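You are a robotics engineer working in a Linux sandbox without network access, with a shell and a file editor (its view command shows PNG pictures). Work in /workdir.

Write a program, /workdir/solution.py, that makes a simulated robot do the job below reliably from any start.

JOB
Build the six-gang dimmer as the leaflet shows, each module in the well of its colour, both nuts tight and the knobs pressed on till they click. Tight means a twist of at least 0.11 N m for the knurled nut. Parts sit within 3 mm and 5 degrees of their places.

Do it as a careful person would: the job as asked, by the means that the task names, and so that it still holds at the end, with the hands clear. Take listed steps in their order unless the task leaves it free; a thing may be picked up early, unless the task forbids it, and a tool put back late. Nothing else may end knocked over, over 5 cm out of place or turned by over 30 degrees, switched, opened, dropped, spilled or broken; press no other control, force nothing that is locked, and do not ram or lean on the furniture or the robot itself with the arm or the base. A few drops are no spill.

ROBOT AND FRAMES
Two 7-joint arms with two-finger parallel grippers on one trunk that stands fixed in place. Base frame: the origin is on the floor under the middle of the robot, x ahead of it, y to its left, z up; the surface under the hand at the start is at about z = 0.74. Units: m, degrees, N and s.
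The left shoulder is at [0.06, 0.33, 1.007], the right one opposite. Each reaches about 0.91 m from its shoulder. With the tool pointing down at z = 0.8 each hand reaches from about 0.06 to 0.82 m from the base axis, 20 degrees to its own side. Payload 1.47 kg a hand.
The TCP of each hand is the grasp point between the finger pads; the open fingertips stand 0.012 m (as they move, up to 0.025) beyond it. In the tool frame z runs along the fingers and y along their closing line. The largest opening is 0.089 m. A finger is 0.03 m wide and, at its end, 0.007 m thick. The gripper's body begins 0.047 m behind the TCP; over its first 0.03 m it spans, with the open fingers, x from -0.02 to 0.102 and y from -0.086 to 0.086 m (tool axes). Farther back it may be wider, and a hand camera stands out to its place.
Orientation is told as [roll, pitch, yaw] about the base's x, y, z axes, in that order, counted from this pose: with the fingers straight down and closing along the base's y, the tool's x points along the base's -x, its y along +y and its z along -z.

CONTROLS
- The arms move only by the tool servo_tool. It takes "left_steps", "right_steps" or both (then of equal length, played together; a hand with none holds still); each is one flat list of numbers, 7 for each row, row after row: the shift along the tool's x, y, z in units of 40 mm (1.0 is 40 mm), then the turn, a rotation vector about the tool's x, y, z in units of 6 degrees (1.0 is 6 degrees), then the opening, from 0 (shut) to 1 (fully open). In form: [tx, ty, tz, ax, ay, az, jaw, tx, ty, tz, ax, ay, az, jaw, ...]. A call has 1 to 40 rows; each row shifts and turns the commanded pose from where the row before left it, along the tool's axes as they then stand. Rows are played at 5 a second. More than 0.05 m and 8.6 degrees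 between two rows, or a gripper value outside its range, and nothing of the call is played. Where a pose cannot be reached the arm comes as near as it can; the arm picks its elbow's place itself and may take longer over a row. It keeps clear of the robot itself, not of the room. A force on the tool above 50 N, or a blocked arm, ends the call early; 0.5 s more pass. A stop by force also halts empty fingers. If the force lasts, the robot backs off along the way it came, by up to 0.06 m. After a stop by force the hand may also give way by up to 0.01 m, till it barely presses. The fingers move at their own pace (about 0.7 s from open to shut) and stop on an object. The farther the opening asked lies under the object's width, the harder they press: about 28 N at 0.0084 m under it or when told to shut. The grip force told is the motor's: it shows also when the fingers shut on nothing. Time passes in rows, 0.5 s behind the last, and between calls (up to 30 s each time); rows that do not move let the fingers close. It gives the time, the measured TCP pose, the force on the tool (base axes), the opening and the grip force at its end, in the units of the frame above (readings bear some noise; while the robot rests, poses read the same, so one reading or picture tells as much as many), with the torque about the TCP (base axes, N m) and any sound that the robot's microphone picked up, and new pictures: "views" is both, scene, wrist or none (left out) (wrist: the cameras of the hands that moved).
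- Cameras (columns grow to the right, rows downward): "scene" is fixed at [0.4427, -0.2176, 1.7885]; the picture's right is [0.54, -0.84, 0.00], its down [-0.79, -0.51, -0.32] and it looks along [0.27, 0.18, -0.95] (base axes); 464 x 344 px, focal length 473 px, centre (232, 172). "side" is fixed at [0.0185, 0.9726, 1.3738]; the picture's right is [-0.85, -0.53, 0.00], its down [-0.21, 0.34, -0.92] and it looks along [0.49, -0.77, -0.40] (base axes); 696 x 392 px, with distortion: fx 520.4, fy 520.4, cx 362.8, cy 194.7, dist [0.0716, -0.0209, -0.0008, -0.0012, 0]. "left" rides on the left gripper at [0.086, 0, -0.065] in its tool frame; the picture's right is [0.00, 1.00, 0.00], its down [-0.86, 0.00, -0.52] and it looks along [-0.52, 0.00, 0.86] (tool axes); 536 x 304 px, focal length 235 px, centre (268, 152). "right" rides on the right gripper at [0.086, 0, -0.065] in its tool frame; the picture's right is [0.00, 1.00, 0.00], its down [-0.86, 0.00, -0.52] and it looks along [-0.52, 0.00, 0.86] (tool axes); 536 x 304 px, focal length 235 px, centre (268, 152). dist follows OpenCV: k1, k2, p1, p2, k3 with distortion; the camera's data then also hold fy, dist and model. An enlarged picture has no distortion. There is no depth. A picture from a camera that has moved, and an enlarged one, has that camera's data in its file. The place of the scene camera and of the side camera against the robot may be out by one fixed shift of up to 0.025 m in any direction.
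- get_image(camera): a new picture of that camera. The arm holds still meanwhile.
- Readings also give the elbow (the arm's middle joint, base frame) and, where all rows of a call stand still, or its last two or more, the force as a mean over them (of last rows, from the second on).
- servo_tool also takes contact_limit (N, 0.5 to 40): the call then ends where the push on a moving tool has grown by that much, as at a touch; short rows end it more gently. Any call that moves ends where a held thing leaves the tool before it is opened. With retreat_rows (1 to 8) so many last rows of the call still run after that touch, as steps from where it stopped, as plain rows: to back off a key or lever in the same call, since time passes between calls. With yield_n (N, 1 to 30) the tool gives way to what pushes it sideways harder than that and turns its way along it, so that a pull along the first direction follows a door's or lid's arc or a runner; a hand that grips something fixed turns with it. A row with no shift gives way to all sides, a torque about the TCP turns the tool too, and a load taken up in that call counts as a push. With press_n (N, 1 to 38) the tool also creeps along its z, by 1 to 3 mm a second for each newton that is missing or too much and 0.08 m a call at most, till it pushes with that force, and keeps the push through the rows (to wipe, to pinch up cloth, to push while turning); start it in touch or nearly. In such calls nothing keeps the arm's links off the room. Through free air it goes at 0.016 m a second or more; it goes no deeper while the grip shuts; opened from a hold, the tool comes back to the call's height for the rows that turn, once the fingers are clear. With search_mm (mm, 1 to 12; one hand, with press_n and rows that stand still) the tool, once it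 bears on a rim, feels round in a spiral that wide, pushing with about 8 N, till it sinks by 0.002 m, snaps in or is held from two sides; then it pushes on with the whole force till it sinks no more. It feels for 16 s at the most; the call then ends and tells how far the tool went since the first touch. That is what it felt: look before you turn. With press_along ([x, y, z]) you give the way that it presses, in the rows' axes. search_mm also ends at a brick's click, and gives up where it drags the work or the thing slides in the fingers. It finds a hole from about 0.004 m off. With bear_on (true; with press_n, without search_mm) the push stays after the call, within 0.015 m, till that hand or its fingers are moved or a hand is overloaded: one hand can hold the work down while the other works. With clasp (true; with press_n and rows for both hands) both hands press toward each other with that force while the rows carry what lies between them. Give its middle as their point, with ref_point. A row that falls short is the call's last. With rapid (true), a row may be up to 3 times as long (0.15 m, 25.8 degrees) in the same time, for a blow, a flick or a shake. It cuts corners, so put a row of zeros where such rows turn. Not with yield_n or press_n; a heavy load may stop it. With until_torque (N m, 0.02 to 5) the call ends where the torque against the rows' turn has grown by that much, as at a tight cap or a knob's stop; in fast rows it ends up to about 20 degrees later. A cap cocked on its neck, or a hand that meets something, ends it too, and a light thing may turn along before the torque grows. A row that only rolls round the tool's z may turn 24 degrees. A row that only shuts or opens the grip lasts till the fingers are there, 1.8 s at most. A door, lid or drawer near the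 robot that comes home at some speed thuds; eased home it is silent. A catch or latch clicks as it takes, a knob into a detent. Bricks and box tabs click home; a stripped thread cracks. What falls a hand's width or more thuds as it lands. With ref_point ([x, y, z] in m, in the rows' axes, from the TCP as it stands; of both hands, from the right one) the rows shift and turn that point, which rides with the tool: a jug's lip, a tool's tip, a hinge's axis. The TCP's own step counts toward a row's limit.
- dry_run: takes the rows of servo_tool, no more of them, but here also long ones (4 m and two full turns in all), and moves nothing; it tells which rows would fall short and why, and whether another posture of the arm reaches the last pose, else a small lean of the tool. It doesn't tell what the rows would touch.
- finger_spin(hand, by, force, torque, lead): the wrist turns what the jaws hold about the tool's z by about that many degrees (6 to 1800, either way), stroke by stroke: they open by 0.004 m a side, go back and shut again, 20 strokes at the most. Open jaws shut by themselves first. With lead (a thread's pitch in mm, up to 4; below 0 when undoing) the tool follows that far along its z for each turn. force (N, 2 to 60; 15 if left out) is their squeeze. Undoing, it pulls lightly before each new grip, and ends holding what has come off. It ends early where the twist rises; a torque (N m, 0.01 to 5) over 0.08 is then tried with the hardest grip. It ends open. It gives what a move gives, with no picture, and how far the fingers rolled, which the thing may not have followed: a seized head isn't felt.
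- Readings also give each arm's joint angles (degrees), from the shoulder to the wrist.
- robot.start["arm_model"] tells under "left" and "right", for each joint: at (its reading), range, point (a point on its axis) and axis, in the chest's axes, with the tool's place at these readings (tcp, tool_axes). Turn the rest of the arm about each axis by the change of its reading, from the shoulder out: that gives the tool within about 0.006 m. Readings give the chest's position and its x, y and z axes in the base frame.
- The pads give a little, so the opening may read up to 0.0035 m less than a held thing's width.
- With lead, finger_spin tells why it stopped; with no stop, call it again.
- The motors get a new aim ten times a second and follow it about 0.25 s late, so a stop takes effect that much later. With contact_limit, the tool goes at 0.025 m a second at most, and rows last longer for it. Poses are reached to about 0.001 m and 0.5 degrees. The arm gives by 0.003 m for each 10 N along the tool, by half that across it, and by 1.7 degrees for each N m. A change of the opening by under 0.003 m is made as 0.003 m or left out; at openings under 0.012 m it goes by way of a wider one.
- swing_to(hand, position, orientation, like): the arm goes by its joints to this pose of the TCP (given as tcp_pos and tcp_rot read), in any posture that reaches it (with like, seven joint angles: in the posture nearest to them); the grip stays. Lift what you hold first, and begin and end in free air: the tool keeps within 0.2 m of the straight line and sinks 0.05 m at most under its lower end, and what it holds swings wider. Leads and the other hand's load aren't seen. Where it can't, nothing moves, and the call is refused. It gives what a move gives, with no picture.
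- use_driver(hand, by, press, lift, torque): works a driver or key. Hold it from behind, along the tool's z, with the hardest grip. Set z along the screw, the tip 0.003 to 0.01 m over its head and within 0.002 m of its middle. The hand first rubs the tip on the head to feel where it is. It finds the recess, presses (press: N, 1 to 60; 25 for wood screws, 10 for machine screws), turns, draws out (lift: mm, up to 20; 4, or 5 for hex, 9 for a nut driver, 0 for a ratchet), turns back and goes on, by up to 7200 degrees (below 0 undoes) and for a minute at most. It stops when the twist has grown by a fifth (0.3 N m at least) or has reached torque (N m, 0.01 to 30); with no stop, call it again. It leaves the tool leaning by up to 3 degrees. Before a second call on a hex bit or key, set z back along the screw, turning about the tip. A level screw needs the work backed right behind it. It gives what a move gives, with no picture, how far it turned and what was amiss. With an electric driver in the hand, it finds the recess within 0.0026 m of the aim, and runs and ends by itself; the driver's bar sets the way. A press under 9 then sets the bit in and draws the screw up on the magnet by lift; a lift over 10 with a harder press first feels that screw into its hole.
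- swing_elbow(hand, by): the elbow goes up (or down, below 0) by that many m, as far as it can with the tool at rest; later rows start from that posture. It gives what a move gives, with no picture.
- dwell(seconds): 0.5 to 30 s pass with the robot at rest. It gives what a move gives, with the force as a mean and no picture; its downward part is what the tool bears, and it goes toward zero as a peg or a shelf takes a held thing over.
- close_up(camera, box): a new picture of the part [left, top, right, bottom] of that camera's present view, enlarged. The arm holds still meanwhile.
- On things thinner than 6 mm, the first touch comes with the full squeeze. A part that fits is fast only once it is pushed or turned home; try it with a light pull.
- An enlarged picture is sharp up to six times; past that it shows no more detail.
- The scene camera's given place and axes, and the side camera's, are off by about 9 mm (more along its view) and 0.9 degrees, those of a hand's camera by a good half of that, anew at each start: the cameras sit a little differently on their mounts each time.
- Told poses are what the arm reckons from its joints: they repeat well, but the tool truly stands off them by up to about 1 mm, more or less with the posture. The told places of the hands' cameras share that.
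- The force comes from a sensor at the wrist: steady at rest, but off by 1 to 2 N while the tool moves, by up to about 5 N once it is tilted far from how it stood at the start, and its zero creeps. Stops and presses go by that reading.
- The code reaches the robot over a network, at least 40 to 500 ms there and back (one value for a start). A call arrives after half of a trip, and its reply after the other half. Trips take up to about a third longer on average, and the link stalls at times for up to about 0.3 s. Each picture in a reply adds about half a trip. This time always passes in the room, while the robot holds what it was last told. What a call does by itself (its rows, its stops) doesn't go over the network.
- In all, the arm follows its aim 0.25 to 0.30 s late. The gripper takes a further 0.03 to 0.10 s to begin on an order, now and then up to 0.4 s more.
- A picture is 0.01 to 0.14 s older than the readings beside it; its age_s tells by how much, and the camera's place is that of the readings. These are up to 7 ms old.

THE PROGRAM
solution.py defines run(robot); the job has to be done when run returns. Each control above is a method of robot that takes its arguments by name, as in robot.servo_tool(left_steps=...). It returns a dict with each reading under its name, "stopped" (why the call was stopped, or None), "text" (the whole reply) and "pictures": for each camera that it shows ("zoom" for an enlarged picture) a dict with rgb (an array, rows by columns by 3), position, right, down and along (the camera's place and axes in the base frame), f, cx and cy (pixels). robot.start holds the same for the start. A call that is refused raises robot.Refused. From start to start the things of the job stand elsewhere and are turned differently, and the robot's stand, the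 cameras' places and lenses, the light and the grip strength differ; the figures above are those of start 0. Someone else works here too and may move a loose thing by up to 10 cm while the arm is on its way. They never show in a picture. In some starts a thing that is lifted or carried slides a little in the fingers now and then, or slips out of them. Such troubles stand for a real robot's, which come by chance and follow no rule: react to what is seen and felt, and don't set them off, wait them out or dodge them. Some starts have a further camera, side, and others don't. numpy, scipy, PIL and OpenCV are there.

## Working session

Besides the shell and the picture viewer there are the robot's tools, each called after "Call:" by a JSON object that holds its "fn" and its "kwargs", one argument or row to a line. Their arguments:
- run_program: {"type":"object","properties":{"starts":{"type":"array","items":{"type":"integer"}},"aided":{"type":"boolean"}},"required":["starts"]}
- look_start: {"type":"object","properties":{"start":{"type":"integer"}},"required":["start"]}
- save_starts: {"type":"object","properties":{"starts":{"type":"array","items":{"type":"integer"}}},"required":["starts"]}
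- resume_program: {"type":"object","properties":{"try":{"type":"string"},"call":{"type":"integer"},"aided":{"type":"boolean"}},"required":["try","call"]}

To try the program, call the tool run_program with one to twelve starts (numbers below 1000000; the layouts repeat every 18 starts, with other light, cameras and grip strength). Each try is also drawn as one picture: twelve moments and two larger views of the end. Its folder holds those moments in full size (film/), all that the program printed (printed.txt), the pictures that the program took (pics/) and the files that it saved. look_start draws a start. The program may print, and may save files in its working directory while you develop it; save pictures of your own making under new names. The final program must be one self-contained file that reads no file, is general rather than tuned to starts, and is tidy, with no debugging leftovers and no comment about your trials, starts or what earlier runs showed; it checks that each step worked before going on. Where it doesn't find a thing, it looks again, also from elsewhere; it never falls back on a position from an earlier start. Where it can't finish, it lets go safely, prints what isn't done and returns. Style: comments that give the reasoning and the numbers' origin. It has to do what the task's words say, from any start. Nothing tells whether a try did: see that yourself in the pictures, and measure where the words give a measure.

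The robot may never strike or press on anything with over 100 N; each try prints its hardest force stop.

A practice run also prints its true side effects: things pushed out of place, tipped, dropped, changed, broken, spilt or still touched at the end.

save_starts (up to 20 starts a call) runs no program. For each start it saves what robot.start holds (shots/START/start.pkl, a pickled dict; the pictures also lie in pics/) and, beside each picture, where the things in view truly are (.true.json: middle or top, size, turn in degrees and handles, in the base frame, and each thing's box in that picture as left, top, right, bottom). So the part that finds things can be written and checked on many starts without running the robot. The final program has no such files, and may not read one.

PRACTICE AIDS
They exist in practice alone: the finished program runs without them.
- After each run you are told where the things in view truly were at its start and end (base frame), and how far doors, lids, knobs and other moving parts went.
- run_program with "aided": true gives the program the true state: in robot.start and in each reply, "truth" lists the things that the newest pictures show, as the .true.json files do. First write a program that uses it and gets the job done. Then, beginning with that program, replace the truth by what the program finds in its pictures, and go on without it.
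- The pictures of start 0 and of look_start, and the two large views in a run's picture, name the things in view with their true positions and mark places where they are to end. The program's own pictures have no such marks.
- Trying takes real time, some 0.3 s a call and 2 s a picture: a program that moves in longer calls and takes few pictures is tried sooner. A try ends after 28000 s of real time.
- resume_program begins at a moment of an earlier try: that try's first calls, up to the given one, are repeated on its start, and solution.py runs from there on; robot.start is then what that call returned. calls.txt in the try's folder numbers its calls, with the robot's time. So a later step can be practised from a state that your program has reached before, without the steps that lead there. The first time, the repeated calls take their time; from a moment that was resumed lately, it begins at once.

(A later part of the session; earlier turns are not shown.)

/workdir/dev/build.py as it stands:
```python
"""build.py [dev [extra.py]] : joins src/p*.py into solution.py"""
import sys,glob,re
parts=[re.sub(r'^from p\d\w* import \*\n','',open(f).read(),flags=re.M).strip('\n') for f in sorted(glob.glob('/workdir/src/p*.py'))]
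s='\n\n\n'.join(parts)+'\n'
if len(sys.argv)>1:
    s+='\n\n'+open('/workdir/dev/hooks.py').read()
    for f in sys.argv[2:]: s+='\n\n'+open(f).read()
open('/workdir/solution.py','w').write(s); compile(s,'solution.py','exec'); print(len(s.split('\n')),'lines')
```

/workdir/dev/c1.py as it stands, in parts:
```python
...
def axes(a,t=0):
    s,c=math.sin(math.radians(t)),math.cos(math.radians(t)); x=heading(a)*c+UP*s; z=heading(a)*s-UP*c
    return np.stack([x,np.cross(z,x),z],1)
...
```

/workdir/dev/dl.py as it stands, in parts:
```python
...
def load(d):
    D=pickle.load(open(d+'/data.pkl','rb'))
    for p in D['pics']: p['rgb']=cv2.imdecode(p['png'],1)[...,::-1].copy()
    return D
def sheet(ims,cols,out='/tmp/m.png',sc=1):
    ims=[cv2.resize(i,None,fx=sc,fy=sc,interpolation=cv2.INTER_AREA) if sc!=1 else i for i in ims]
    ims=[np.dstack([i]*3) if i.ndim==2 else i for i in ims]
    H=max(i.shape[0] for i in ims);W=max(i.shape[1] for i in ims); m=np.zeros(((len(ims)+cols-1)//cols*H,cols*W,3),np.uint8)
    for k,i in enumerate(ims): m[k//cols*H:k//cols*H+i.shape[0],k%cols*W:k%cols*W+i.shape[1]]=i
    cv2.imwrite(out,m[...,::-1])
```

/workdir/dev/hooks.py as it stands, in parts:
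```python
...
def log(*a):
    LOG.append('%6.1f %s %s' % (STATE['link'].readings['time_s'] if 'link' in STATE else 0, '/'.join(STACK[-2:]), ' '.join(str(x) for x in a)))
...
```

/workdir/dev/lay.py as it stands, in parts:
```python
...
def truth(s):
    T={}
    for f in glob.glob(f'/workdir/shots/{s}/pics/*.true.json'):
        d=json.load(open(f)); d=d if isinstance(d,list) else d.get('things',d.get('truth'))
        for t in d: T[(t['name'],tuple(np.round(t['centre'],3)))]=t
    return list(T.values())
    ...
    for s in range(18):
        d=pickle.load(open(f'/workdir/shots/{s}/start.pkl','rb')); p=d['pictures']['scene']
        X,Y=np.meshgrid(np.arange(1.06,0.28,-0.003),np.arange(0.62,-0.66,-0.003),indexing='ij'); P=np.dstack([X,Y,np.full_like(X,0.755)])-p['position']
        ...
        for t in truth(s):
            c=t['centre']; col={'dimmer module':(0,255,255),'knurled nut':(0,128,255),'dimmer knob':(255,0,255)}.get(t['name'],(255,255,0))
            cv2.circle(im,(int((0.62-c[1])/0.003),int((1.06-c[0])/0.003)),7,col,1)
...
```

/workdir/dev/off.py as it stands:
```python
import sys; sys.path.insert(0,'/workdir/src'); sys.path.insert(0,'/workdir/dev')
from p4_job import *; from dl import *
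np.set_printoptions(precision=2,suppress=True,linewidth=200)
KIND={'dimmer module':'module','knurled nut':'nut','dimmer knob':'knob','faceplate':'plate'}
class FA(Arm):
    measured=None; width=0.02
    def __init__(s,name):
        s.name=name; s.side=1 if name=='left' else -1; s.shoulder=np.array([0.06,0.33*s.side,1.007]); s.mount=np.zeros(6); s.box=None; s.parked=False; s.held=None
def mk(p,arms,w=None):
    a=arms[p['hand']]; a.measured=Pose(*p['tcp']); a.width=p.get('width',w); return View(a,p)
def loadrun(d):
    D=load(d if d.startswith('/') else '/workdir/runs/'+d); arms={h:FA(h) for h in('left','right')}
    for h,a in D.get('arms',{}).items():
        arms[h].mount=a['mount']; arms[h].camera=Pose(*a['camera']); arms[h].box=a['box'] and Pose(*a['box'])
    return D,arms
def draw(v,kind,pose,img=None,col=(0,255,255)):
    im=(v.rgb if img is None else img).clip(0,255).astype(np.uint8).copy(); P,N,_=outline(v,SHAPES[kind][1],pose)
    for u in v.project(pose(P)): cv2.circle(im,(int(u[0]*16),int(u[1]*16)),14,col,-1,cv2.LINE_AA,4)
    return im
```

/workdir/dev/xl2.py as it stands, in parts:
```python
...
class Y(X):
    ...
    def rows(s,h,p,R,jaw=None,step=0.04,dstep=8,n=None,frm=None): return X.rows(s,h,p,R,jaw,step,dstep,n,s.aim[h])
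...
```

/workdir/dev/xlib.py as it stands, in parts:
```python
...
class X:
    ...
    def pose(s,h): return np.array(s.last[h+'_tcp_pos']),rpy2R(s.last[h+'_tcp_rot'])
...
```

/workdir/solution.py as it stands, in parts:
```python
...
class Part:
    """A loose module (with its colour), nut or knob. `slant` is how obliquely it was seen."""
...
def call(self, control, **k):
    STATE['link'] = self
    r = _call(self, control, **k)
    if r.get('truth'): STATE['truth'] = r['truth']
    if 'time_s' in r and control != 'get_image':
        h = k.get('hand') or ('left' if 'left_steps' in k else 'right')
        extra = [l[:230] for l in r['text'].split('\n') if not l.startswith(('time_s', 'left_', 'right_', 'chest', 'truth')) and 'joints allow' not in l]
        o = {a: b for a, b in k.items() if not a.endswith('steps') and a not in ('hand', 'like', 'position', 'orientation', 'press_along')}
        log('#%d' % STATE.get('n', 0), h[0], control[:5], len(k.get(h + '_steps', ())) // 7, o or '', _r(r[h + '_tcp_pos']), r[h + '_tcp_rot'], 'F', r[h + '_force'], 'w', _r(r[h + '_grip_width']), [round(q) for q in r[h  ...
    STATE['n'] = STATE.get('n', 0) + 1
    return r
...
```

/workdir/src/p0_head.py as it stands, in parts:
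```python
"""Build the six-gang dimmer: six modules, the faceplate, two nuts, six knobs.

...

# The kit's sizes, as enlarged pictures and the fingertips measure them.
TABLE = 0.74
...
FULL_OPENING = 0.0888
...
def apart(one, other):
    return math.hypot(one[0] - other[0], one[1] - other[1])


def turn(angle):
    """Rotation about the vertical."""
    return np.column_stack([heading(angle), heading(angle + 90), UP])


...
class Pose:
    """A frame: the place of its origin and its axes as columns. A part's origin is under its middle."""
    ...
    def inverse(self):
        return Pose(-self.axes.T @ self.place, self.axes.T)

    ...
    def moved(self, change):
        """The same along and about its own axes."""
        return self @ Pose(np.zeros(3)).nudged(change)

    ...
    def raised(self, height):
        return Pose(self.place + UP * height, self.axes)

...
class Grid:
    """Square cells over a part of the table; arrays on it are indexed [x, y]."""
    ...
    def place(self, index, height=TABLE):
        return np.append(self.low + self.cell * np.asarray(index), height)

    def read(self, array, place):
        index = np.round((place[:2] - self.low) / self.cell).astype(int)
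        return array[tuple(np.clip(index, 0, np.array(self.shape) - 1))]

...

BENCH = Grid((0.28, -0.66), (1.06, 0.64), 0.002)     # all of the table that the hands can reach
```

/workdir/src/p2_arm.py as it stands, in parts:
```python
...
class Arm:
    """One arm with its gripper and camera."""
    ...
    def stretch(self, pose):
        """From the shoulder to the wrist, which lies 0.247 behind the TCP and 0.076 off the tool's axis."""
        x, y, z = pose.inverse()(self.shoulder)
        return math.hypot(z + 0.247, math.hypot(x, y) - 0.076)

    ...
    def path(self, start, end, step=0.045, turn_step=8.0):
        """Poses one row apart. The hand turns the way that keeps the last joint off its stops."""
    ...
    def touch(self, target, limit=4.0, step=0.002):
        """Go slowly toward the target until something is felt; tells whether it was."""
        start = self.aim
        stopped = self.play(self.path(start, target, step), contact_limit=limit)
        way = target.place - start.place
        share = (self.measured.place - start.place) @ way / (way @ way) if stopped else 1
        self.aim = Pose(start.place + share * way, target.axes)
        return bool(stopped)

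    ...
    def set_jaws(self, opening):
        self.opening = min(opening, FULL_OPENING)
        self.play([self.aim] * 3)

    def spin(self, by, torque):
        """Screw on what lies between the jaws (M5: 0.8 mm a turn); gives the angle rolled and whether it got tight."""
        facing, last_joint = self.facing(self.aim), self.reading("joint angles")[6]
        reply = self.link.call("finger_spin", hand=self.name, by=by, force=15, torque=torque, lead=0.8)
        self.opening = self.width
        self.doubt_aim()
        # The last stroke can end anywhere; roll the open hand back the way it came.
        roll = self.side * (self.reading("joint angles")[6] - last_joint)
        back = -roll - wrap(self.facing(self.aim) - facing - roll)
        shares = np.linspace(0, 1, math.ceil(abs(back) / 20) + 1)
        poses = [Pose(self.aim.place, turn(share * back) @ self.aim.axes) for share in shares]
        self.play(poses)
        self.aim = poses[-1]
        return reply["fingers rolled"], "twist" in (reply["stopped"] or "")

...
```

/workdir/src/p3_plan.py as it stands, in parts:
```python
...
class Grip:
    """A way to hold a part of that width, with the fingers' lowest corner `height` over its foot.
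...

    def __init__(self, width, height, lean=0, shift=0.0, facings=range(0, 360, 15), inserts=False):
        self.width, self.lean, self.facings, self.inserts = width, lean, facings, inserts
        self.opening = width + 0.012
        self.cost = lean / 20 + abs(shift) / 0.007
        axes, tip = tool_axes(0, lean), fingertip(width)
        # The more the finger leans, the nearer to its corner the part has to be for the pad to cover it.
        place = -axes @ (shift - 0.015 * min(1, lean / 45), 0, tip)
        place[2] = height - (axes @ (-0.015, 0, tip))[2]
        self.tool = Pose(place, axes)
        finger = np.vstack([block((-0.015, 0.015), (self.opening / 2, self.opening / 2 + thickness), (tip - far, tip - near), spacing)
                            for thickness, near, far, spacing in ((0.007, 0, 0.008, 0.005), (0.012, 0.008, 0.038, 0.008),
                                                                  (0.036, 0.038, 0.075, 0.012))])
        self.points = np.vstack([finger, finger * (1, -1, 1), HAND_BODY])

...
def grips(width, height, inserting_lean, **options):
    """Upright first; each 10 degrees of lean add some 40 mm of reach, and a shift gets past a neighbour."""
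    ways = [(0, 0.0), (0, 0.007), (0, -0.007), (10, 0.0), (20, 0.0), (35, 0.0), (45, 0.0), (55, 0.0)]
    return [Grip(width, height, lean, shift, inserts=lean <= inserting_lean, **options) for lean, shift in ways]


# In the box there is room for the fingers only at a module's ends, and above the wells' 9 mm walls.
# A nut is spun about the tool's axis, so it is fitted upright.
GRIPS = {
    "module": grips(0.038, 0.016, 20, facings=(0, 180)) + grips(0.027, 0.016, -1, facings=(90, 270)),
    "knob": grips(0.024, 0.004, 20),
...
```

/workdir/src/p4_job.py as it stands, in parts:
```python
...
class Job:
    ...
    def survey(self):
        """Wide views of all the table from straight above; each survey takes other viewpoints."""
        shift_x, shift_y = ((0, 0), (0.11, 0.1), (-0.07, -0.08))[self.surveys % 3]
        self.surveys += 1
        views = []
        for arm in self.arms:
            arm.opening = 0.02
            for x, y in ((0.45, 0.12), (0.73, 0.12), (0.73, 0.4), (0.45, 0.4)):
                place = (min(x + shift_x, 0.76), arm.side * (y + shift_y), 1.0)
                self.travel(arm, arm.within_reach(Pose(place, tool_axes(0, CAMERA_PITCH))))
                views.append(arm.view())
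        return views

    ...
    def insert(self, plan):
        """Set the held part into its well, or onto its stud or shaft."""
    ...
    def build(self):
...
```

```bash
cd /workdir && python - <<'E'
p='src/p3_plan.py'; s=open(p).read()
s=s.replace('''# A nut is spun about the tool's axis, so it is fitted upright.
GRIPS = {
    "module": grips(0.038, 0.016, 20, facings=(0, 180)) + grips(0.027, 0.016, -1, facings=(90, 270)),''','''# Its sides, or at the very edge of the reach its shaft, will do to fetch it nearer.
# A nut is spun about the tool's axis, so it is fitted upright.
GRIPS = {
    "module": grips(0.038, 0.016, 20, facings=(0, 180)) + grips(0.027, 0.016, -1, facings=(90, 270))
    + [Grip(0.006, 0.037, lean, cost=2) for lean in (20, 45, 55)],''')
s=s.replace("facings=range(0, 360, 15), inserts=False):","facings=range(0, 360, 15), inserts=False, cost=0):").replace("self.cost = lean / 20","self.cost = cost + lean / 20")
open(p,'w').write(s)
p='src/p0_head.py'; s=open(p).read()
s=s.replace("BENCH = Grid((0.28, -0.66), (1.06, 0.64), 0.002)     # all of the table that the hands can reach","BENCH = Grid((0.28, -0.614), (1.06, 0.6), 0.002)     # the table, as far as the hands can reach")
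open(p,'w').write(s)
p='src/p2_arm.py'; s=open(p).read()
s=s.replace("self.opening = min(opening, FULL_OPENING)","self.opening = min(max(opening, 0), FULL_OPENING)")
open(p,'w').write(s)
p='src/p4_job.py'; s=open(p).read()
s=s.replace("((0.45, 0.12), (0.73, 0.12), (0.73, 0.4), (0.45, 0.4))","((0.41, 0.15), (0.73, 0.12), (0.73, 0.4), (0.41, 0.42))").replace("(-0.07, -0.08))","(0.04, -0.09))")
open(p,'w').write(s)
E
cat > dev/mock.py <<'E'
"""kinematic mock: catches coding errors, row limits, and near misses of the hand with things"""
import sys,os,types; sys.path.insert(0,'/workdir/dev'); import numpy as np,pickle,math
from lay import truth
BOX={0:(.61,.02),1:(.61,.02),2:(.668,-.078),3:(.61,.08),4:(.62,-.005),5:(.63,.01),6:(.61,.02),7:(.59,.13),8:(.625,.12),9:(.61,.02),10:(.64,0),11:(.68,-.02),12:(.68,-.025),13:(.62,.125),14:(.6,.12),15:(.59,.03),16:(.6,-.07),17:(.61,.11)}
LEAF=pickle.load(open('/workdir/dev/layouts.pkl','rb')) if os.path.exists('/workdir/dev/layouts.pkl') else {}
def go(s):
    M=types.ModuleType('m'); exec(open('/workdir/solution.py').read(),M.__dict__); P=M.Pose; R=M.Rotation
    T=truth(s); K={'dimmer module':'module','knurled nut':'nut','dimmer knob':'knob'}; cols=iter(M.COLOURS*2)
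    things=[M.Part(K[t['name']],P((*t['centre'][:2],.74),M.turn(t['yaw']*('module' in t['name']))),next(cols) if 'module' in t['name'] else None) for t in T if t['name'] in K]
    for k,n in(('nut',2),('knob',6),('module',6)):
        if sum(t.kind==k for t in things)<n: things.append(M.Part(k,P((.47,.1,.74)),next(cols) if k=='module' else None))
    pl=[t for t in T if t['name']=='faceplate'][0]; plate=M.Part('plate',P((*pl['centre'][:2],.778),M.turn(pl['yaw']))); box=P((*LEAF.get(s,{}).get('box',BOX[s]),.744),M.turn(90))
    class Robot:
        class Refused(Exception): pass
        def __init__(r):
            r.start=pickle.load(open(f'/workdir/shots/{s}/start.pkl','rb')); r.last=dict(r.start); r.t=0; r.w={h:0.0888 for h in('left','right')}; r.hold={}; r.n=0; r.worst=0
            r.p={h:P(r.start[h+'_tcp_pos'],R.from_euler('xyz',r.start[h+'_tcp_rot'],degrees=True).as_matrix()@M.Arm.TOOL_AT_ZERO) for h in r.w}
        def rep(r,**k):
            d=dict(r.last,time_s=r.t,stopped=None,text=''); r.n+=1
            for h,p in r.p.items(): d[h+'_tcp_pos']=p.place.tolist(); d[h+'_tcp_rot']=R.from_matrix(p.axes@M.Arm.TOOL_AT_ZERO).as_euler('xyz',degrees=True).round(1).tolist(); d[h+'_grip_width']=r.w[h]
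            d.update(k); return d
        def swing_to(r,hand,position,orientation,like): r.p[hand]=P(position,R.from_euler('xyz',orientation,degrees=True).as_matrix()@M.Arm.TOOL_AT_ZERO); r.t+=3; return r.rep()
        def finger_spin(r,hand,by,**k):
            r.t+=60 if by>400 else 15; r.w[hand]=0.026; r.hold.pop(hand,0); return r.rep(**{'fingers rolled':by,'stopped':'twist' if by!=360 else None})
        def servo_tool(r,left_steps=None,right_steps=None,**k):
            h='left' if left_steps else 'right'; rows=np.reshape(left_steps or right_steps,(-1,7)); assert 1<=len(rows)<=40; r.t+=0.7; p0=r.p[h]
            for q in rows:
                assert np.linalg.norm(q[:3])*.04<=.05 and (np.linalg.norm(q[3:6])*6<=8.6 or (abs(q[[0,1,2,3,4]]).max()<1e-6 and abs(q[5])<=4)) and 0<=q[6]<=1,q
                r.p[h]=r.p[h].moved(np.append(q[:3]*.04,np.radians(q[3:6]*6))); r.t+=0.2; r.worst=max(r.worst,[a for a in job.arms if a.name==h][0].stretch(r.p[h]))
            w=rows[-1][6]*.0888; tip=r.p[h]((0,0,0.02)); stop=None
            if h in r.hold:
                r.hold[h][0].pose=r.p[h]@r.hold[h][1]
                if w>r.w[h]:
                    t=r.hold.pop(h)[0]
                    if t is plate: t.pose=t.pose.raised(-0.0185)
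                    elif t.place[2]<0.7415 and M.apart(t.place,box.place)>0.1: t.pose=P((*t.place[:2],.74),t.pose.axes)
            elif w<r.w[h]-0.011 and len(rows)==2:
                for t in things+[plate]:
                    if M.apart(t.place,tip)<0.02 and tip[2]-t.place[2]<0.06 and t.place[2]<0.741+0.05*(t is plate): r.hold[h]=(t,r.p[h].inverse()@t.pose); r.w[h]=0.047 if t is plate else w+0.009 if w>0 else 0.0055
            if h not in r.hold: r.w[h]=w
            if k.get('contact_limit',9)<=3: stop='touch'; r.p[h]=r.p[h].raised(0.003)
            return r.rep(stopped=stop,**(dict(heard='snap') if 'press_n' in k else {}))
        def get_image(r,camera): r.t+=.3; return r.rep(pictures={camera:r.pic(camera)})
        def close_up(r,camera,box): r.t+=.3; assert 0<=box[0]<box[2]<=536 and 0<=box[1]<box[3]<=304,box; return dict(pictures={'zoom':r.pic(camera)},text='')
        def pic(r,h):
            a=[a for a in job.arms if a.name==h][0]; c=r.p[h]@a.camera
            return dict(r.start['pictures'][h],position=c.place,right=c.axes[:,0],down=c.axes[:,1],along=c.axes[:,2])
    M.fit=lambda kind,view,start,spread,reach=0:(start,0.9); M.detect_box=lambda v:(0.2,box); M.detect_plate=lambda v,h=0:(1,plate.pose)
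    L=LEAF.get(s,{}).get('leaflet',((0.89,0.05,.74),0,0.42)); M.detect_leaflet=lambda v,p:(P(L[0],M.turn(L[1])),L[2]); M.solve_mount=lambda s,b:(np.zeros(6),box,0); M.match_module=lambda v,c,n:(1,min(things,key=lambda t:M.apart(t.place,n)).pose)
    M.detect_parts=lambda v:[M.Part(t.kind,t.pose,t.colour) for t in things if t.place[2]<.741]
    robot=Robot(); job=M.Job(robot); lb=job.learn_bench
    def learn():
        lb()
        for sl,c in zip(job.slots,M.COLOURS*2): sl.colour=c
    job.learn_bench=learn; job.build(); print(s,'t %.0f calls %d stretch %.3f'%(robot.t,robot.n,robot.worst))
for s in map(int,sys.argv[1:]): go(s)
E
python dev/build.py && time python dev/mock.py 0 1 2 6 13 2>&1 | tail -30
```

```text
1217 lines
The dimmer is built.
0 t 685 calls 273 stretch 0.633
The dimmer is built.
1 t 736 calls 303 stretch 0.627
The dimmer is built.
2 t 764 calls 318 stretch 0.637
The dimmer is built.
6 t 738 calls 302 stretch 0.621
The dimmer is built.
13 t 758 calls 311 stretch 0.639
real	0m7.108s
user	0m7.314s
sys	0m0.304s
```

```bash
cd /workdir && wc -l src/*.py && python dev/build.py dev
```

```text
  154 src/p0_head.py
  299 src/p1_vision.py
  210 src/p2_arm.py
  185 src/p3_plan.py
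  371 src/p4_job.py
 1219 total
1285 lines
```

Call:
{"fn": "run_program", "kwargs": {
  "starts": [0,3,16,13],
  "aided": true
}}

```text
start 0: the program ran to its end; ended at 642 s after 370 calls; force stops 0; side effects: none; picture: runs/020_start0/film.png
truly, at the start (base frame, m): dimmer module middle [0.696, -0.157, 0.762], turned -91.0 degrees; dimmer module middle [0.746, -0.217, 0.762], turned 164.0 degrees; dimmer module middle [0.762, -0.135, 0.762], turned -15.0 degrees; dimmer module middle [0.652, -0.234, 0.762], turned 109.0 degrees; dimmer module middle [0.711, -0.409, 0.762], turned -151.0 degrees; dimmer module middle [0.499, 0.111, 0.762], turned 8.0 degrees; faceplate middle [0.71, 0.166, 0.775], turned -115.0 degrees; knurled nut middle [0.582, -0.107, 0.747], turned -75.0 degrees; knurled nut middle [0.457, 0.05, 0.747], turned 106.0 degrees; dimmer knob middle [0.591, -0.269, 0.748], turned -36.0 degrees; dimmer knob middle [0.793, 0.038, 0.748], turned -28.0 degrees; dimmer knob middle [0.5, -0.156, 0.748], turned 20.0 degrees; dimmer knob middle [0.721, 0.291, 0.748], turned -48.0 degrees; dimmer knob middle [0.815, 0.353, 0.748], turned 112.0 degrees; dimmer knob middle [0.551, 0.213, 0.748], turned 53.0 degrees; plate rest middle [0.71, 0.166, 0.758], turned -115.0 degrees
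truly, at the end (base frame, m): dimmer module middle [0.58, 0.055, 0.766], turned -90.0 degrees; dimmer module middle [0.64, 0.02, 0.766], turned -90.0 degrees; dimmer module middle [0.64, 0.055, 0.766], turned 90.0 degrees; dimmer module middle [0.58, -0.016, 0.766], turned -90.0 degrees; dimmer module middle [0.58, 0.02, 0.766], turned -90.0 degrees; dimmer module middle [0.64, -0.015, 0.766], turned -90.0 degrees; faceplate middle [0.71, 0.166, 0.775], turned -115.0 degrees; knurled nut middle [0.582, -0.107, 0.747], turned -75.0 degrees; knurled nut middle [0.457, 0.05, 0.747], turned 106.0 degrees; dimmer knob middle [0.591, -0.269, 0.748], turned -36.0 degrees; dimmer knob middle [0.793, 0.038, 0.748], turned -28.0 degrees; dimmer knob middle [0.5, -0.156, 0.748], turned 20.0 degrees; dimmer knob middle [0.721, 0.291, 0.748], turned -48.0 degrees; dimmer knob middle [0.815, 0.353, 0.748], turned 112.0 degrees; dimmer knob middle [0.551, 0.213, 0.748], turned 53.0 degrees
122 s: no blue module is seen in its well
287 s: no part that is needed could be taken; looked over the table again
323 s: no part that is needed could be taken; looked over the table again
359 s: no part that is needed could be taken; looked over the table again
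391 s: no part that is needed could be taken; looked over the table again
426 s: no part that is needed could be taken; looked over the table again
463 s: no part that is needed could be taken; looked over the table again
492 s: no part that is needed could be taken; looked over the table again
529 s: no part that is needed could be taken; looked over the table again
567 s: no part that is needed could be taken; looked over the table again
598 s: no part that is needed could be taken; looked over the table again
634 s: no part that is needed could be taken; looked over the table again
Not fitted: blue module, nut, nut, knob, knob, knob, knob, knob, knob, faceplate
t=642 cpu=39 pics=136

start 3: the program ran to its end; ended at 424 s after 228 calls; force stops 0; side effects: none; picture: runs/020_start3/film.png
truly, at the start (base frame, m): dimmer module middle [0.783, 0.056, 0.762], turned 133.0 degrees; dimmer module middle [0.643, -0.078, 0.762], turned -179.0 degrees; dimmer module middle [0.628, -0.413, 0.762], turned -65.0 degrees; dimmer module middle [0.723, 0.076, 0.762], turned -93.0 degrees; dimmer module middle [0.542, -0.26, 0.762], turned -70.0 degrees; dimmer module middle [0.734, -0.238, 0.762], turned -170.0 degrees; faceplate middle [0.608, 0.301, 0.775], turned -79.0 degrees; knurled nut middle [0.741, 0.148, 0.747], turned 45.0 degrees; dimmer knob middle [0.524, -0.108, 0.748], turned 153.0 degrees; dimmer knob middle [0.544, -0.192, 0.748], turned 53.0 degrees; dimmer knob middle [0.743, -0.07, 0.748], turned 128.0 degrees; dimmer knob middle [0.743, 0.231, 0.748], turned 162.0 degrees; dimmer knob middle [0.568, 0.188, 0.748], turned 103.0 degrees; dimmer knob middle [0.652, 0.181, 0.748], turned -31.0 degrees; plate rest middle [0.608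, 0.301, 0.758], turned -79.0 degrees
truly, at the end (base frame, m): dimmer module middle [0.783, 0.056, 0.762], turned 133.0 degrees; dimmer module middle [0.622, -0.119, 0.762], turned -129.0 degrees; dimmer module middle [0.62, -0.419, 0.762], turned -46.0 degrees; dimmer module middle [0.58, 0.035, 0.766], turned -90.0 degrees; dimmer module middle [0.598, -0.278, 0.762], turned -53.0 degrees; dimmer module middle [0.734, -0.238, 0.762], turned -170.0 degrees; faceplate middle [0.608, 0.301, 0.775], turned -79.0 degrees; knurled nut middle [0.741, 0.148, 0.747], turned 45.0 degrees; dimmer knob middle [0.524, -0.108, 0.748], turned 153.0 degrees; dimmer knob middle [0.544, -0.192, 0.748], turned 53.0 degrees; dimmer knob middle [0.743, -0.07, 0.748], turned 128.0 degrees; dimmer knob middle [0.743, 0.231, 0.748], turned 162.0 degrees; dimmer knob middle [0.568, 0.188, 0.748], turned 103.0 degrees; dimmer knob middle [0.652, 0.181, 0.748], turned -31.0 degrees; plate rest middle [0.608, 0.301, 0.758], turned -79.0 degrees
99 s: there is no module at [ 0.71 -0.26]
105 s: there is no module at [ 0.67 -0.4 ]
135 s: the module is not seen in the fingers
163 s: the module is not seen in the fingers
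177 s: stopped in row 6 (right hand): the held thing left the tool; the commanded pose is now the measured one
209 s: the module is not seen in the fingers
234 s: there is no module at [ 0.52 -0.26]
265 s: the module is not seen in the fingers
328 s: there is no module at [ 0.58 -0.09]
360 s: the module is not seen in the fingers
386 s: the module is not seen in the fingers
418 s: the module is not seen in the fingers
Not fitted: blue module, green module, red module, green module, blue module, nut, nut, knob, knob, knob, knob, knob, knob, faceplate
t=424 cpu=22 pics=63

start 16: the program ran to its end; ended at 678 s after 324 calls; force stops 0; side effects: none; picture: runs/020_start16/film.png
truly, at the start (base frame, m): dimmer module middle [0.732, -0.16, 0.762], turned -107.0 degrees; dimmer module middle [0.527, -0.574, 0.762], turned -110.0 degrees; dimmer module middle [0.771, -0.316, 0.762], turned -108.0 degrees; dimmer module middle [0.824, -0.259, 0.762], turned -5.0 degrees; dimmer module middle [0.625, -0.398, 0.762], turned -159.0 degrees; dimmer module middle [0.67, -0.283, 0.762], turned 171.0 degrees; faceplate middle [0.668, 0.171, 0.775], turned -115.0 degrees; knurled nut middle [0.62, -0.214, 0.747], turned 97.0 degrees; knurled nut middle [0.631, -0.452, 0.747], turned 109.0 degrees; dimmer knob middle [0.765, -0.059, 0.748], turned 130.0 degrees; dimmer knob middle [0.483, -0.296, 0.748], turned -89.0 degrees; dimmer knob middle [0.723, -0.538, 0.748], turned -59.0 degrees; dimmer knob middle [0.538, -0.197, 0.748], turned -162.0 degrees; dimmer knob middle [0.742, 0.023, 0.748], turned -73.0 degrees; dimmer knob middle [0.462, 0.012, 0.748], turned 91.0 degrees
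truly, at the end (base frame, m): dimmer module middle [0.58, -0.044, 0.766], turned -90.0 degrees; dimmer module middle [0.536, -0.4, 0.762], turned -56.0 degrees; dimmer module middle [0.64, -0.365, 0.762], turned -114.0 degrees; dimmer module middle [0.637, -0.044, 0.77], turned 90.0 degrees; dimmer module middle [0.58, -0.08, 0.766], turned -90.0 degrees; dimmer module middle [0.68, -0.281, 0.762], turned 171.0 degrees; faceplate middle [0.668, 0.171, 0.775], turned -115.0 degrees; knurled nut middle [0.62, -0.214, 0.747], turned 97.0 degrees; knurled nut middle [0.631, -0.452, 0.747], turned 109.0 degrees; dimmer knob middle [0.765, -0.059, 0.748], turned 130.0 degrees; dimmer knob middle [0.483, -0.296, 0.748], turned -89.0 degrees; dimmer knob middle [0.723, -0.538, 0.748], turned -59.0 degrees; dimmer knob middle [0.538, -0.197, 0.748], turned -162.0 degrees; dimmer knob middle [0.742, 0.023, 0.748], turned -73.0 degrees; dimmer knob middle [0.462, 0.012, 0.748], turned 91.0 degrees; plate rest middle [0.668, 0.171, 0.758], turned -115.0 degrees
83 s: the views of the box disagree
218 s: the module does not go in
268 s: the module does not go in
298 s: no blue module is seen in its well
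357 s: the module does not go in
382 s: no red module is seen in its well
428 s: the module does not go in
477 s: the module does not go in
509 s: no green module is seen in its well
555 s: stopped in row 21 (right hand): the held thing left the tool; the commanded pose is now the measured one
628 s: the module does not go in
672 s: the module does not go in
Not fitted: blue module, green module, red module, red module, green module, blue module, nut, nut, knob, knob, knob, knob, knob, knob, faceplate
t=678 cpu=30 pics=84

start 13: the program ran to its end; ended at 502 s after 295 calls; force stops 0; side effects: none; picture: runs/020_start13/film.png
truly, at the start (base frame, m): dimmer module middle [0.68, -0.184, 0.762], turned 147.0 degrees; dimmer module middle [0.573, -0.082, 0.762], turned -152.0 degrees; dimmer module middle [0.819, -0.196, 0.762], turned -123.0 degrees; dimmer module middle [0.61, -0.305, 0.762], turned -116.0 degrees; dimmer module middle [0.738, 0.087, 0.762], turned -25.0 degrees; dimmer module middle [0.435, 0.065, 0.762], turned 165.0 degrees; faceplate middle [0.502, 0.341, 0.775], turned -115.0 degrees; knurled nut middle [0.69, 0.0, 0.747], turned -40.0 degrees; knurled nut middle [0.638, -0.006, 0.747], turned 82.0 degrees; dimmer knob middle [0.719, 0.2, 0.748], turned -59.0 degrees; dimmer knob middle [0.469, -0.105, 0.748], turned -14.0 degrees; dimmer knob middle [0.727, -0.054, 0.748], turned 22.0 degrees; dimmer knob middle [0.516, 0.174, 0.748], turned -14.0 degrees; dimmer knob middle [0.703, 0.357, 0.748], turned -53.0 degrees; dimmer knob middle [0.789, 0.438, 0.748], turned -8.0 degrees; plate rest middle [0.502, 0.341, 0.758], turned -115.0 degrees
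truly, at the end (base frame, m): dimmer module middle [0.58, 0.155, 0.766], turned -89.0 degrees; dimmer module middle [0.578, -0.082, 0.762], turned -146.0 degrees; dimmer module middle [0.68, -0.203, 0.762], turned -111.0 degrees; dimmer module middle [0.6, -0.303, 0.762], turned -108.0 degrees; dimmer module middle [0.738, 0.087, 0.762], turned -25.0 degrees; dimmer module middle [0.439, 0.141, 0.762], turned 165.0 degrees; faceplate middle [0.502, 0.341, 0.775], turned -115.0 degrees; knurled nut middle [0.69, 0.0, 0.747], turned -40.0 degrees; knurled nut middle [0.638, -0.006, 0.747], turned 82.0 degrees; dimmer knob middle [0.719, 0.2, 0.748], turned -59.0 degrees; dimmer knob middle [0.469, -0.105, 0.748], turned -14.0 degrees; dimmer knob middle [0.727, -0.054, 0.748], turned 22.0 degrees; dimmer knob middle [0.516, 0.174, 0.748], turned -14.0 degrees; dimmer knob middle [0.703, 0.357, 0.748], turned -53.0 degrees; dimmer knob middle [0.789, 0.438, 0.748], turned -8.0 degrees; plate rest middle [0.502, 0.341, 0.758], turned -115.0 degrees
82 s: the views of the box disagree
190 s: the module is not seen in the fingers
217 s: the module is not seen in the fingers
246 s: the module is not seen in the fingers
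253 s: there is no module at [0.74 0.09]
284 s: the module is not seen in the fingers
310 s: the module is not seen in the fingers
390 s: the module is not seen in the fingers
394 s: there is no module at [0.42 0.04]
420 s: the module is not seen in the fingers
473 s: the module is not seen in the fingers
497 s: the module is not seen in the fingers
Not fitted: blue module, green module, red module, red module, green module, nut, nut, knob, knob, knob, knob, knob, knob, faceplate
t=502 cpu=30 pics=85
```

```bash
cd /workdir/runs && for s in 0 3 16 13; do echo == $s; grep -E "MOUNT|FIT.*box" 020_start$s/log.txt | cut -c1-150 | awk '/MOUNT/{print; next} {printf "%s ", $7}'; done; grep -v "survey\|calibrate\|travel/\|look/" 020_start0/log.txt | sed -n 1,48p | cut -c1-230
```

```text
== 0
1.00 1.00 1.00 1.00 0.99 0.99 1.00   60.3 learn_bench/calibrate MOUNT [3.2, 0.9, -10.9] [0.21, 0.43, -0.11] box [609.8, 18.9, 743.4] 90.06 rms 0.34 7
0.46 0.57 0.48 0.52 0.99 0.57 0.57   87.0 learn_bench/calibrate MOUNT [0.9, -6.4, 5.6] [-1.07, -0.9, -0.46] box [612.9, 20.1, 744.0] 90.15 rms 0.64 5
== 3
0.47 0.57 0.49 1.00 0.57 0.57 1.00   60.9 learn_bench/calibrate MOUNT [-7.7, -5.6, -0.5] [-0.87, 2.71, -7.97] box [612.3, 69.7, 744.0] 99.07 rms 0.59 5
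1.00 1.00 0.47 0.99 0.99 0.48 0.59   88.5 learn_bench/calibrate MOUNT [3.6, -5.2, -7.0] [0.23, -0.85, -0.29] box [611.2, 69.2, 743.9] 89.71 rms 0.55 5
== 16
0.54 0.58 0.49 0.53 0.99 0.47 0.60   56.7 learn_bench/calibrate MOUNT [-0.9, -2.3, 1.7] [-0.92, -0.18, 1.4] box [612.4, -79.6, 744.1] 88.67 rms 0.32 5
1.00 0.57 0.50 0.53 1.00 0.54 0.57   83.1 learn_bench/calibrate MOUNT [17.5, -14.8, 4.6] [-1.3, -5.11, 5.14] box [615.4, -80.8, 737.3] 83.22 rms 1.4 6
0.47 0.57 0.56 0.55 0.57 0.58 0.57  134.3 learn_bench/calibrate MOUNT [-0.3, 0.9, 1.5] [-0.08, -0.15, -0.41] box [612.7, -79.3, 744.0] 90.45 rms 0.37 6
1.00 0.58 0.99 0.47 0.58 0.57 0.56  158.9 learn_bench/calibrate MOUNT [-6.6, -4.1, -0.5] [0.96, 1.21, -0.16] box [612.8, -79.2, 742.1] 90.52 rms 0.76 6
== 13
1.00 0.58 1.00 1.00 1.00 1.00 1.00   57.3 learn_bench/calibrate MOUNT [3.3, 0.5, -2.5] [0.27, -1.44, 1.36] box [612.2, 120.1, 741.6] 87.74 rms 0.55 7
0.99 0.57 0.97 0.46 0.98 0.55 0.60   82.0 learn_bench/calibrate MOUNT [1.6, -1.4, -1.2] [0.08, -0.07, 1.38] box [612.0, 120.0, 742.0] 88.16 rms 1.29 6
0.48 1.00 0.59 1.00 0.56 0.55 0.57  133.4 learn_bench/calibrate MOUNT [-11.5, -1.7, -4.3] [-0.4, 2.4, -3.37] box [610.9, 123.1, 744.0] 93.58 rms 0.62 6
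0.99 0.57 0.97 0.51 0.56 0.55 0.57  159.0 learn_bench/calibrate MOUNT [4.3, -2.3, 1.9] [0.23, -0.77, 2.01] box [612.5, 121.1, 738.8] 87.43 rms 0.69 7
   3.3 park #0 l swing 0  [420.1, 450.3, 1000.0] [-0.2, 0.0, 180.0] F [0.0, 0.1, 0.1] w 88.8 [-15, -19, -3, 130, -1, 68, -17] 
   6.6 park #1 r swing 0  [420.6, -450.4, 1000.4] [-0.2, 0.1, -180.0] F [0.1, -0.1, 0.1] w 88.8 [-16, -18, -3, 130, -1, 68, -18] 
  87.0 handle PARTS [('mb', 497.0, 112.0), ('n', 582.0, -109.0), ('k', 498.0, -156.0), ('k', 548.0, 214.0), ('mr', 762.0, -136.0), ('mg', 745.0, -218.0), ('mb', 697.0, -159.0), ('k', 720.0, 290.0), ('k', 792.0, 36.0), ('k', 812.0,
  87.0 handle PLAN left module blue [496.7, 112.0] lean 0 w 0.038 facing 8 cost 0.9 clear 19.9 [-35.6, -30.0] 180
  94.1 handle/inspect FIT 25 module q 1.00 [499.6, 110.7, 740.0] yaw 8.3 d [-0.4, 0.5, 0.0] [0.0, 0.0, 0.3]
  94.1 handle PLAN left module blue [499.6, 110.7] lean 0 w 0.038 facing 8 cost 3.9 clear 17.3 [-35.6, -30.0] 180
  95.6 take/travel #53 l servo 1  [499.9, 110.5, 845.6] [0.0, -0.1, -172.1] F [0.2, 0.1, 0.0] w 49.7 [20, 14, 7, 122, -2, 45, 36] 
  99.7 handle/take #54 l servo 17 {'contact_limit': 5} [499.4, 111.1, 778.9] [0.0, -0.1, -172.1] F [0.2, -0.1, 0.2] w 49.7 [21, 21, 6, 124, -4, 35, 37] 
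 101.0 handle/take #55 l servo 2  [499.3, 111.0, 779.1] [0.0, -0.1, -171.9] F [-0.1, -0.1, 0.2] w 38.0 [21, 21, 6, 124, -4, 35, 37] 
 106.1 insert/travel #57 l servo 13  [642.4, -15.2, 843.8] [0.0, -0.2, 90.2] F [0.0, -0.2, -0.4] w 38.0 [19, 51, 20, 64, -17, 68, -51] 
 106.1 insert/see_held FIT 26 module q 0.87 [641.2, -16.5, 804.9] yaw -89.7 d [1.3, -1.5, 0.0] [0.0, 0.0, 0.0]
 107.2 handle/insert #59 l servo 1  [644.6, -13.9, 843.9] [0.0, -0.2, 90.1] F [0.1, -0.2, -0.7] w 38.0 [19, 52, 20, 63, -17, 68, -52] 
 110.5 handle/insert #60 l servo 13 {'contact_limit': 4.0} [644.0, -13.7, 794.5] [0.0, -0.2, 89.8] F [-0.1, 0.0, -0.6] w 38.0 [19, 55, 20, 66, -18, 62, -51] 
 112.3 handle/insert #61 l servo 11 {'contact_limit': 4.0} [644.6, -14.1, 792.1] [0.0, -0.1, 89.9] F [-0.5, 0.2, 0.3] w 38.0 [19, 55, 20, 66, -18, 62, -51] ["stopped in row 6 (left hand): the force on the tool changed by as much a
 119.4 handle/insert #62 l servo 1 {'press_n': 8, 'search_mm': 3} [639.6, -16.3, 782.9] [0.0, 0.0, 89.9] F [-0.1, 0.0, 0.8] w 38.0 [19, 55, 19, 68, -18, 60, -50] ['the left tool went since the first touch: [-0.0057, -0.0014, -0.00
 120.8 seat_module/release #63 l servo 2  [639.7, -16.2, 782.7] [0.0, 0.0, 89.9] F [-0.1, 0.2, -0.4] w 43.9 [19, 55, 19, 68, -18, 60, -50] 
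 122.5 release/rise #64 l servo 4  [640.1, -15.9, 830.1] [0.0, 0.0, 90.0] F [0.1, 0.0, 0.0] w 43.9 [19, 51, 20, 66, -17, 66, -51] 
 122.5 seat_module/check_module FIT 27 module q 0.96 [639.2, -16.6, 743.5] yaw 90.5 d [-1.2, 3.9, -0.0] [0.0, 0.0, 0.3]
 122.5 seat_module/check_module SETBACK no blue module is seen in its well
 124.0 let_go/release #66 l servo 2  [640.0, -16.0, 829.7] [0.0, 0.0, 89.9] F [0.3, 0.0, -0.1] w 50.8 [19, 51, 20, 66, -17, 66, -51] 
 124.0 handle PARTS [('n', 582.0, -109.0), ('k', 498.0, -156.0), ('k', 548.0, 214.0), ('mr', 762.0, -136.0), ('mg', 745.0, -218.0), ('mb', 697.0, -159.0), ('k', 720.0, 290.0), ('k', 792.0, 36.0), ('k', 812.0, 354.0), ('mr', 652.0,
 124.0 handle PLAN right module green [712.2, -410.6] lean 0 w 0.038 facing 28 cost 1.4 clear 109.8 [0.0, 30.0] 0
 130.5 handle/inspect FIT 29 module q 0.98 [711.1, -409.9, 740.0] yaw 29.3 d [-0.7, -0.0, 0.0] [0.0, 0.0, 1.3]
 130.5 handle PLAN right module green [711.1, -409.9] lean 0 w 0.038 facing 29 cost 3.9 clear 111.5 [0.0, 30.0] 0
 132.2 take/travel #72 r servo 1  [711.0, -408.6, 846.3] [0.1, 0.2, -150.4] F [0.0, -0.2, -0.6] w 49.7 [-9, 43, 3, 74, -2, 62, -35] 
 136.3 handle/take #73 r servo 17 {'contact_limit': 5} [711.2, -408.3, 780.6] [0.1, 0.2, -150.4] F [0.0, 0.0, -0.2] w 49.7 [-9, 49, 3, 77, -2, 55, -35] 
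 137.6 handle/take #74 r servo 2  [711.1, -408.3, 780.6] [0.1, 0.2, -150.4] F [0.0, 0.0, 0.3] w 38.0 [-9, 49, 3, 77, -2, 54, -35] 
 142.4 insert/travel #76 r servo 12  [578.6, 19.8, 847.7] [0.1, 0.2, -89.8] F [0.0, -0.4, -1.1] w 38.0 [18, 38, 20, 85, -15, 59, -48] 
 142.4 insert/see_held FIT 30 module q 0.94 [579.0, 19.8, 808.2] yaw 90.4 d [-0.1, -0.8, 0.1] [0.0, 0.0, 0.0]
 143.6 handle/insert #78 r servo 1  [578.1, 20.2, 848.1] [0.2, 0.2, -89.7] F [-0.1, -0.2, -0.5] w 38.0 [19, 38, 20, 85, -15, 59, -48] 
 147.0 handle/insert #79 r servo 13 {'contact_limit': 4.0} [578.2, 20.5, 798.1] [0.2, 0.1, -89.7] F [0.0, -0.2, -0.4] w 38.0 [19, 42, 19, 87, -16, 53, -47] 
 150.0 handle/insert #80 r servo 11 {'contact_limit': 4.0} [578.9, 20.6, 784.6] [0.5, 0.2, -89.9] F [1.1, 0.2, 0.3] w 38.0 [20, 44, 19, 87, -17, 51, -46] ["stopped in row 11 (right hand): the force on the tool changed by as much a
 151.3 seat_module/release #81 r servo 2  [578.6, 20.2, 783.8] [0.5, 0.1, -89.9] F [2.8, 0.0, -1.3] w 43.6 [20, 44, 19, 88, -17, 51, -46] 
 152.8 release/rise #82 r servo 4  [578.2, 20.5, 829.6] [0.1, 0.1, -89.7] F [0.0, 0.0, -0.1] w 43.9 [19, 40, 20, 86, -15, 57, -47] 
 152.8 seat_module/check_module FIT 31 module q 0.96 [580.4, 18.6, 743.4] yaw 90.2 d [-0.3, -0.6, 0.4] [0.0, 0.0, 0.1]
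 152.8 handle PARTS [('n', 582.0, -109.0), ('k', 498.0, -156.0), ('k', 548.0, 214.0), ('mr', 762.0, -136.0), ('mg', 745.0, -218.0), ('mb', 697.0, -159.0), ('k', 720.0, 290.0), ('k', 792.0, 36.0), ('k', 812.0, 354.0), ('mr', 652.0,
 152.8 handle PLAN right module green [745.2, -218.4] lean 0 w 0.038 facing 344 cost 1.1 clear 20.0 [0.0, -30.0] 0
 156.5 handle/inspect FIT 33 module q 0.99 [745.3, -217.7, 740.0] yaw 164.4 d [-0.3, -0.2, 0.0] [0.0, 0.0, 0.4]
 156.5 handle PLAN right module green [745.3, -217.7] lean 0 w 0.038 facing 344 cost 4.1 clear 19.7 [0.0, -30.0] 0
 158.9 take/travel #87 r servo 1  [745.3, -217.0, 846.9] [-0.1, 0.3, 164.7] F [-0.2, -0.1, -0.2] w 50.1 [11, 54, -2, 55, 2, 70, 24] 
 163.0 handle/take #88 r servo 17 {'contact_limit': 5} [745.8, -216.5, 780.8] [-0.2, 0.3, 164.7] F [-0.2, -0.2, -0.1] w 50.1 [11, 59, -2, 58, 2, 63, 24] 
 165.1 handle/take #89 r servo 2  [745.9, -216.5, 780.9] [-0.1, 0.3, 164.7] F [-0.6, -0.1, 1.6] w 38.0 [11, 59, -2, 58, 2, 63, 24] 
 170.4 insert/travel #91 r servo 14  [640.4, 19.6, 847.4] [0.0, 0.1, -90.1] F [0.0, -0.1, -0.6] w 38.0 [21, 51, 18, 64, -15, 68, -52] 
 170.4 insert/see_held FIT 34 module q 0.88 [641.3, 18.6, 806.2] yaw 89.9 d [-0.6, -0.8, 0.3] [0.0, 0.0, 0.0]
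 171.5 handle/insert #93 r servo 1  [638.7, 20.0, 846.6] [0.0, 0.1, -90.2] F [-0.1, -0.1, -0.4] w 38.0 [21, 50, 18, 64, -15, 67, -52] 
 174.8 handle/insert #94 r servo 13 {'contact_limit': 4.0} [639.2, 20.4, 796.6] [0.0, 0.1, -90.2] F [-0.2, -0.1, -0.6] w 38.0 [21, 54, 17, 67, -16, 62, -51] 
 177.7 handle/insert #95 r servo 11 {'contact_limit': 4.0} [639.5, 20.7, 784.6] [0.0, 0.1, -90.2] F [-0.1, 0.1, 0.6] w 38.0 [21, 55, 17, 67, -16, 61, -51] ["stopped in row 11 (right hand): the force on the tool changed by as much 
 179.0 seat_module/release #96 r servo 2  [639.5, 20.7, 784.5] [0.0, 0.1, -89.7] F [0.0, -0.1, 0.0] w 43.9 [21, 55, 17, 67, -16, 61, -52] 
```

```bash
cd /workdir/dev && cat > show.py <<'E'
"""show.py run cols scale idx... : pictures with their fits (start red, result cyan)"""
from off import *
D,arms=loadrun(sys.argv[1]); ims=[]
for i in map(int,sys.argv[4:]):
    p=D['pics'][i]; m=arms[p['hand']].mount
    if 'calibrate' in p['tag']: arms[p['hand']].mount=np.zeros(6)
    v=mk(p,arms); im=p['rgb'].astype(np.float32)
    for f in p['fits']: im=draw(v,f['kind'],Pose(*f['pose']),draw(v,f['kind'],Pose(*f['start']),im,(255,0,255)))
    im=np.uint8(im); cv2.putText(im,'%d %s %s'%(i,p['tag'][-22:],[round(float(f['q']),2) for f in p['fits']]),(3,14),0,0.5,(255,255,0),1,cv2.LINE_AA); ims.append(im); arms[p['hand']].mount=m
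sheet(ims,int(sys.argv[2]),sc=float(sys.argv[3]))
E
python show.py 020_start0 3 1 10 11 12 13 14 15
```

```text
(no output)
```

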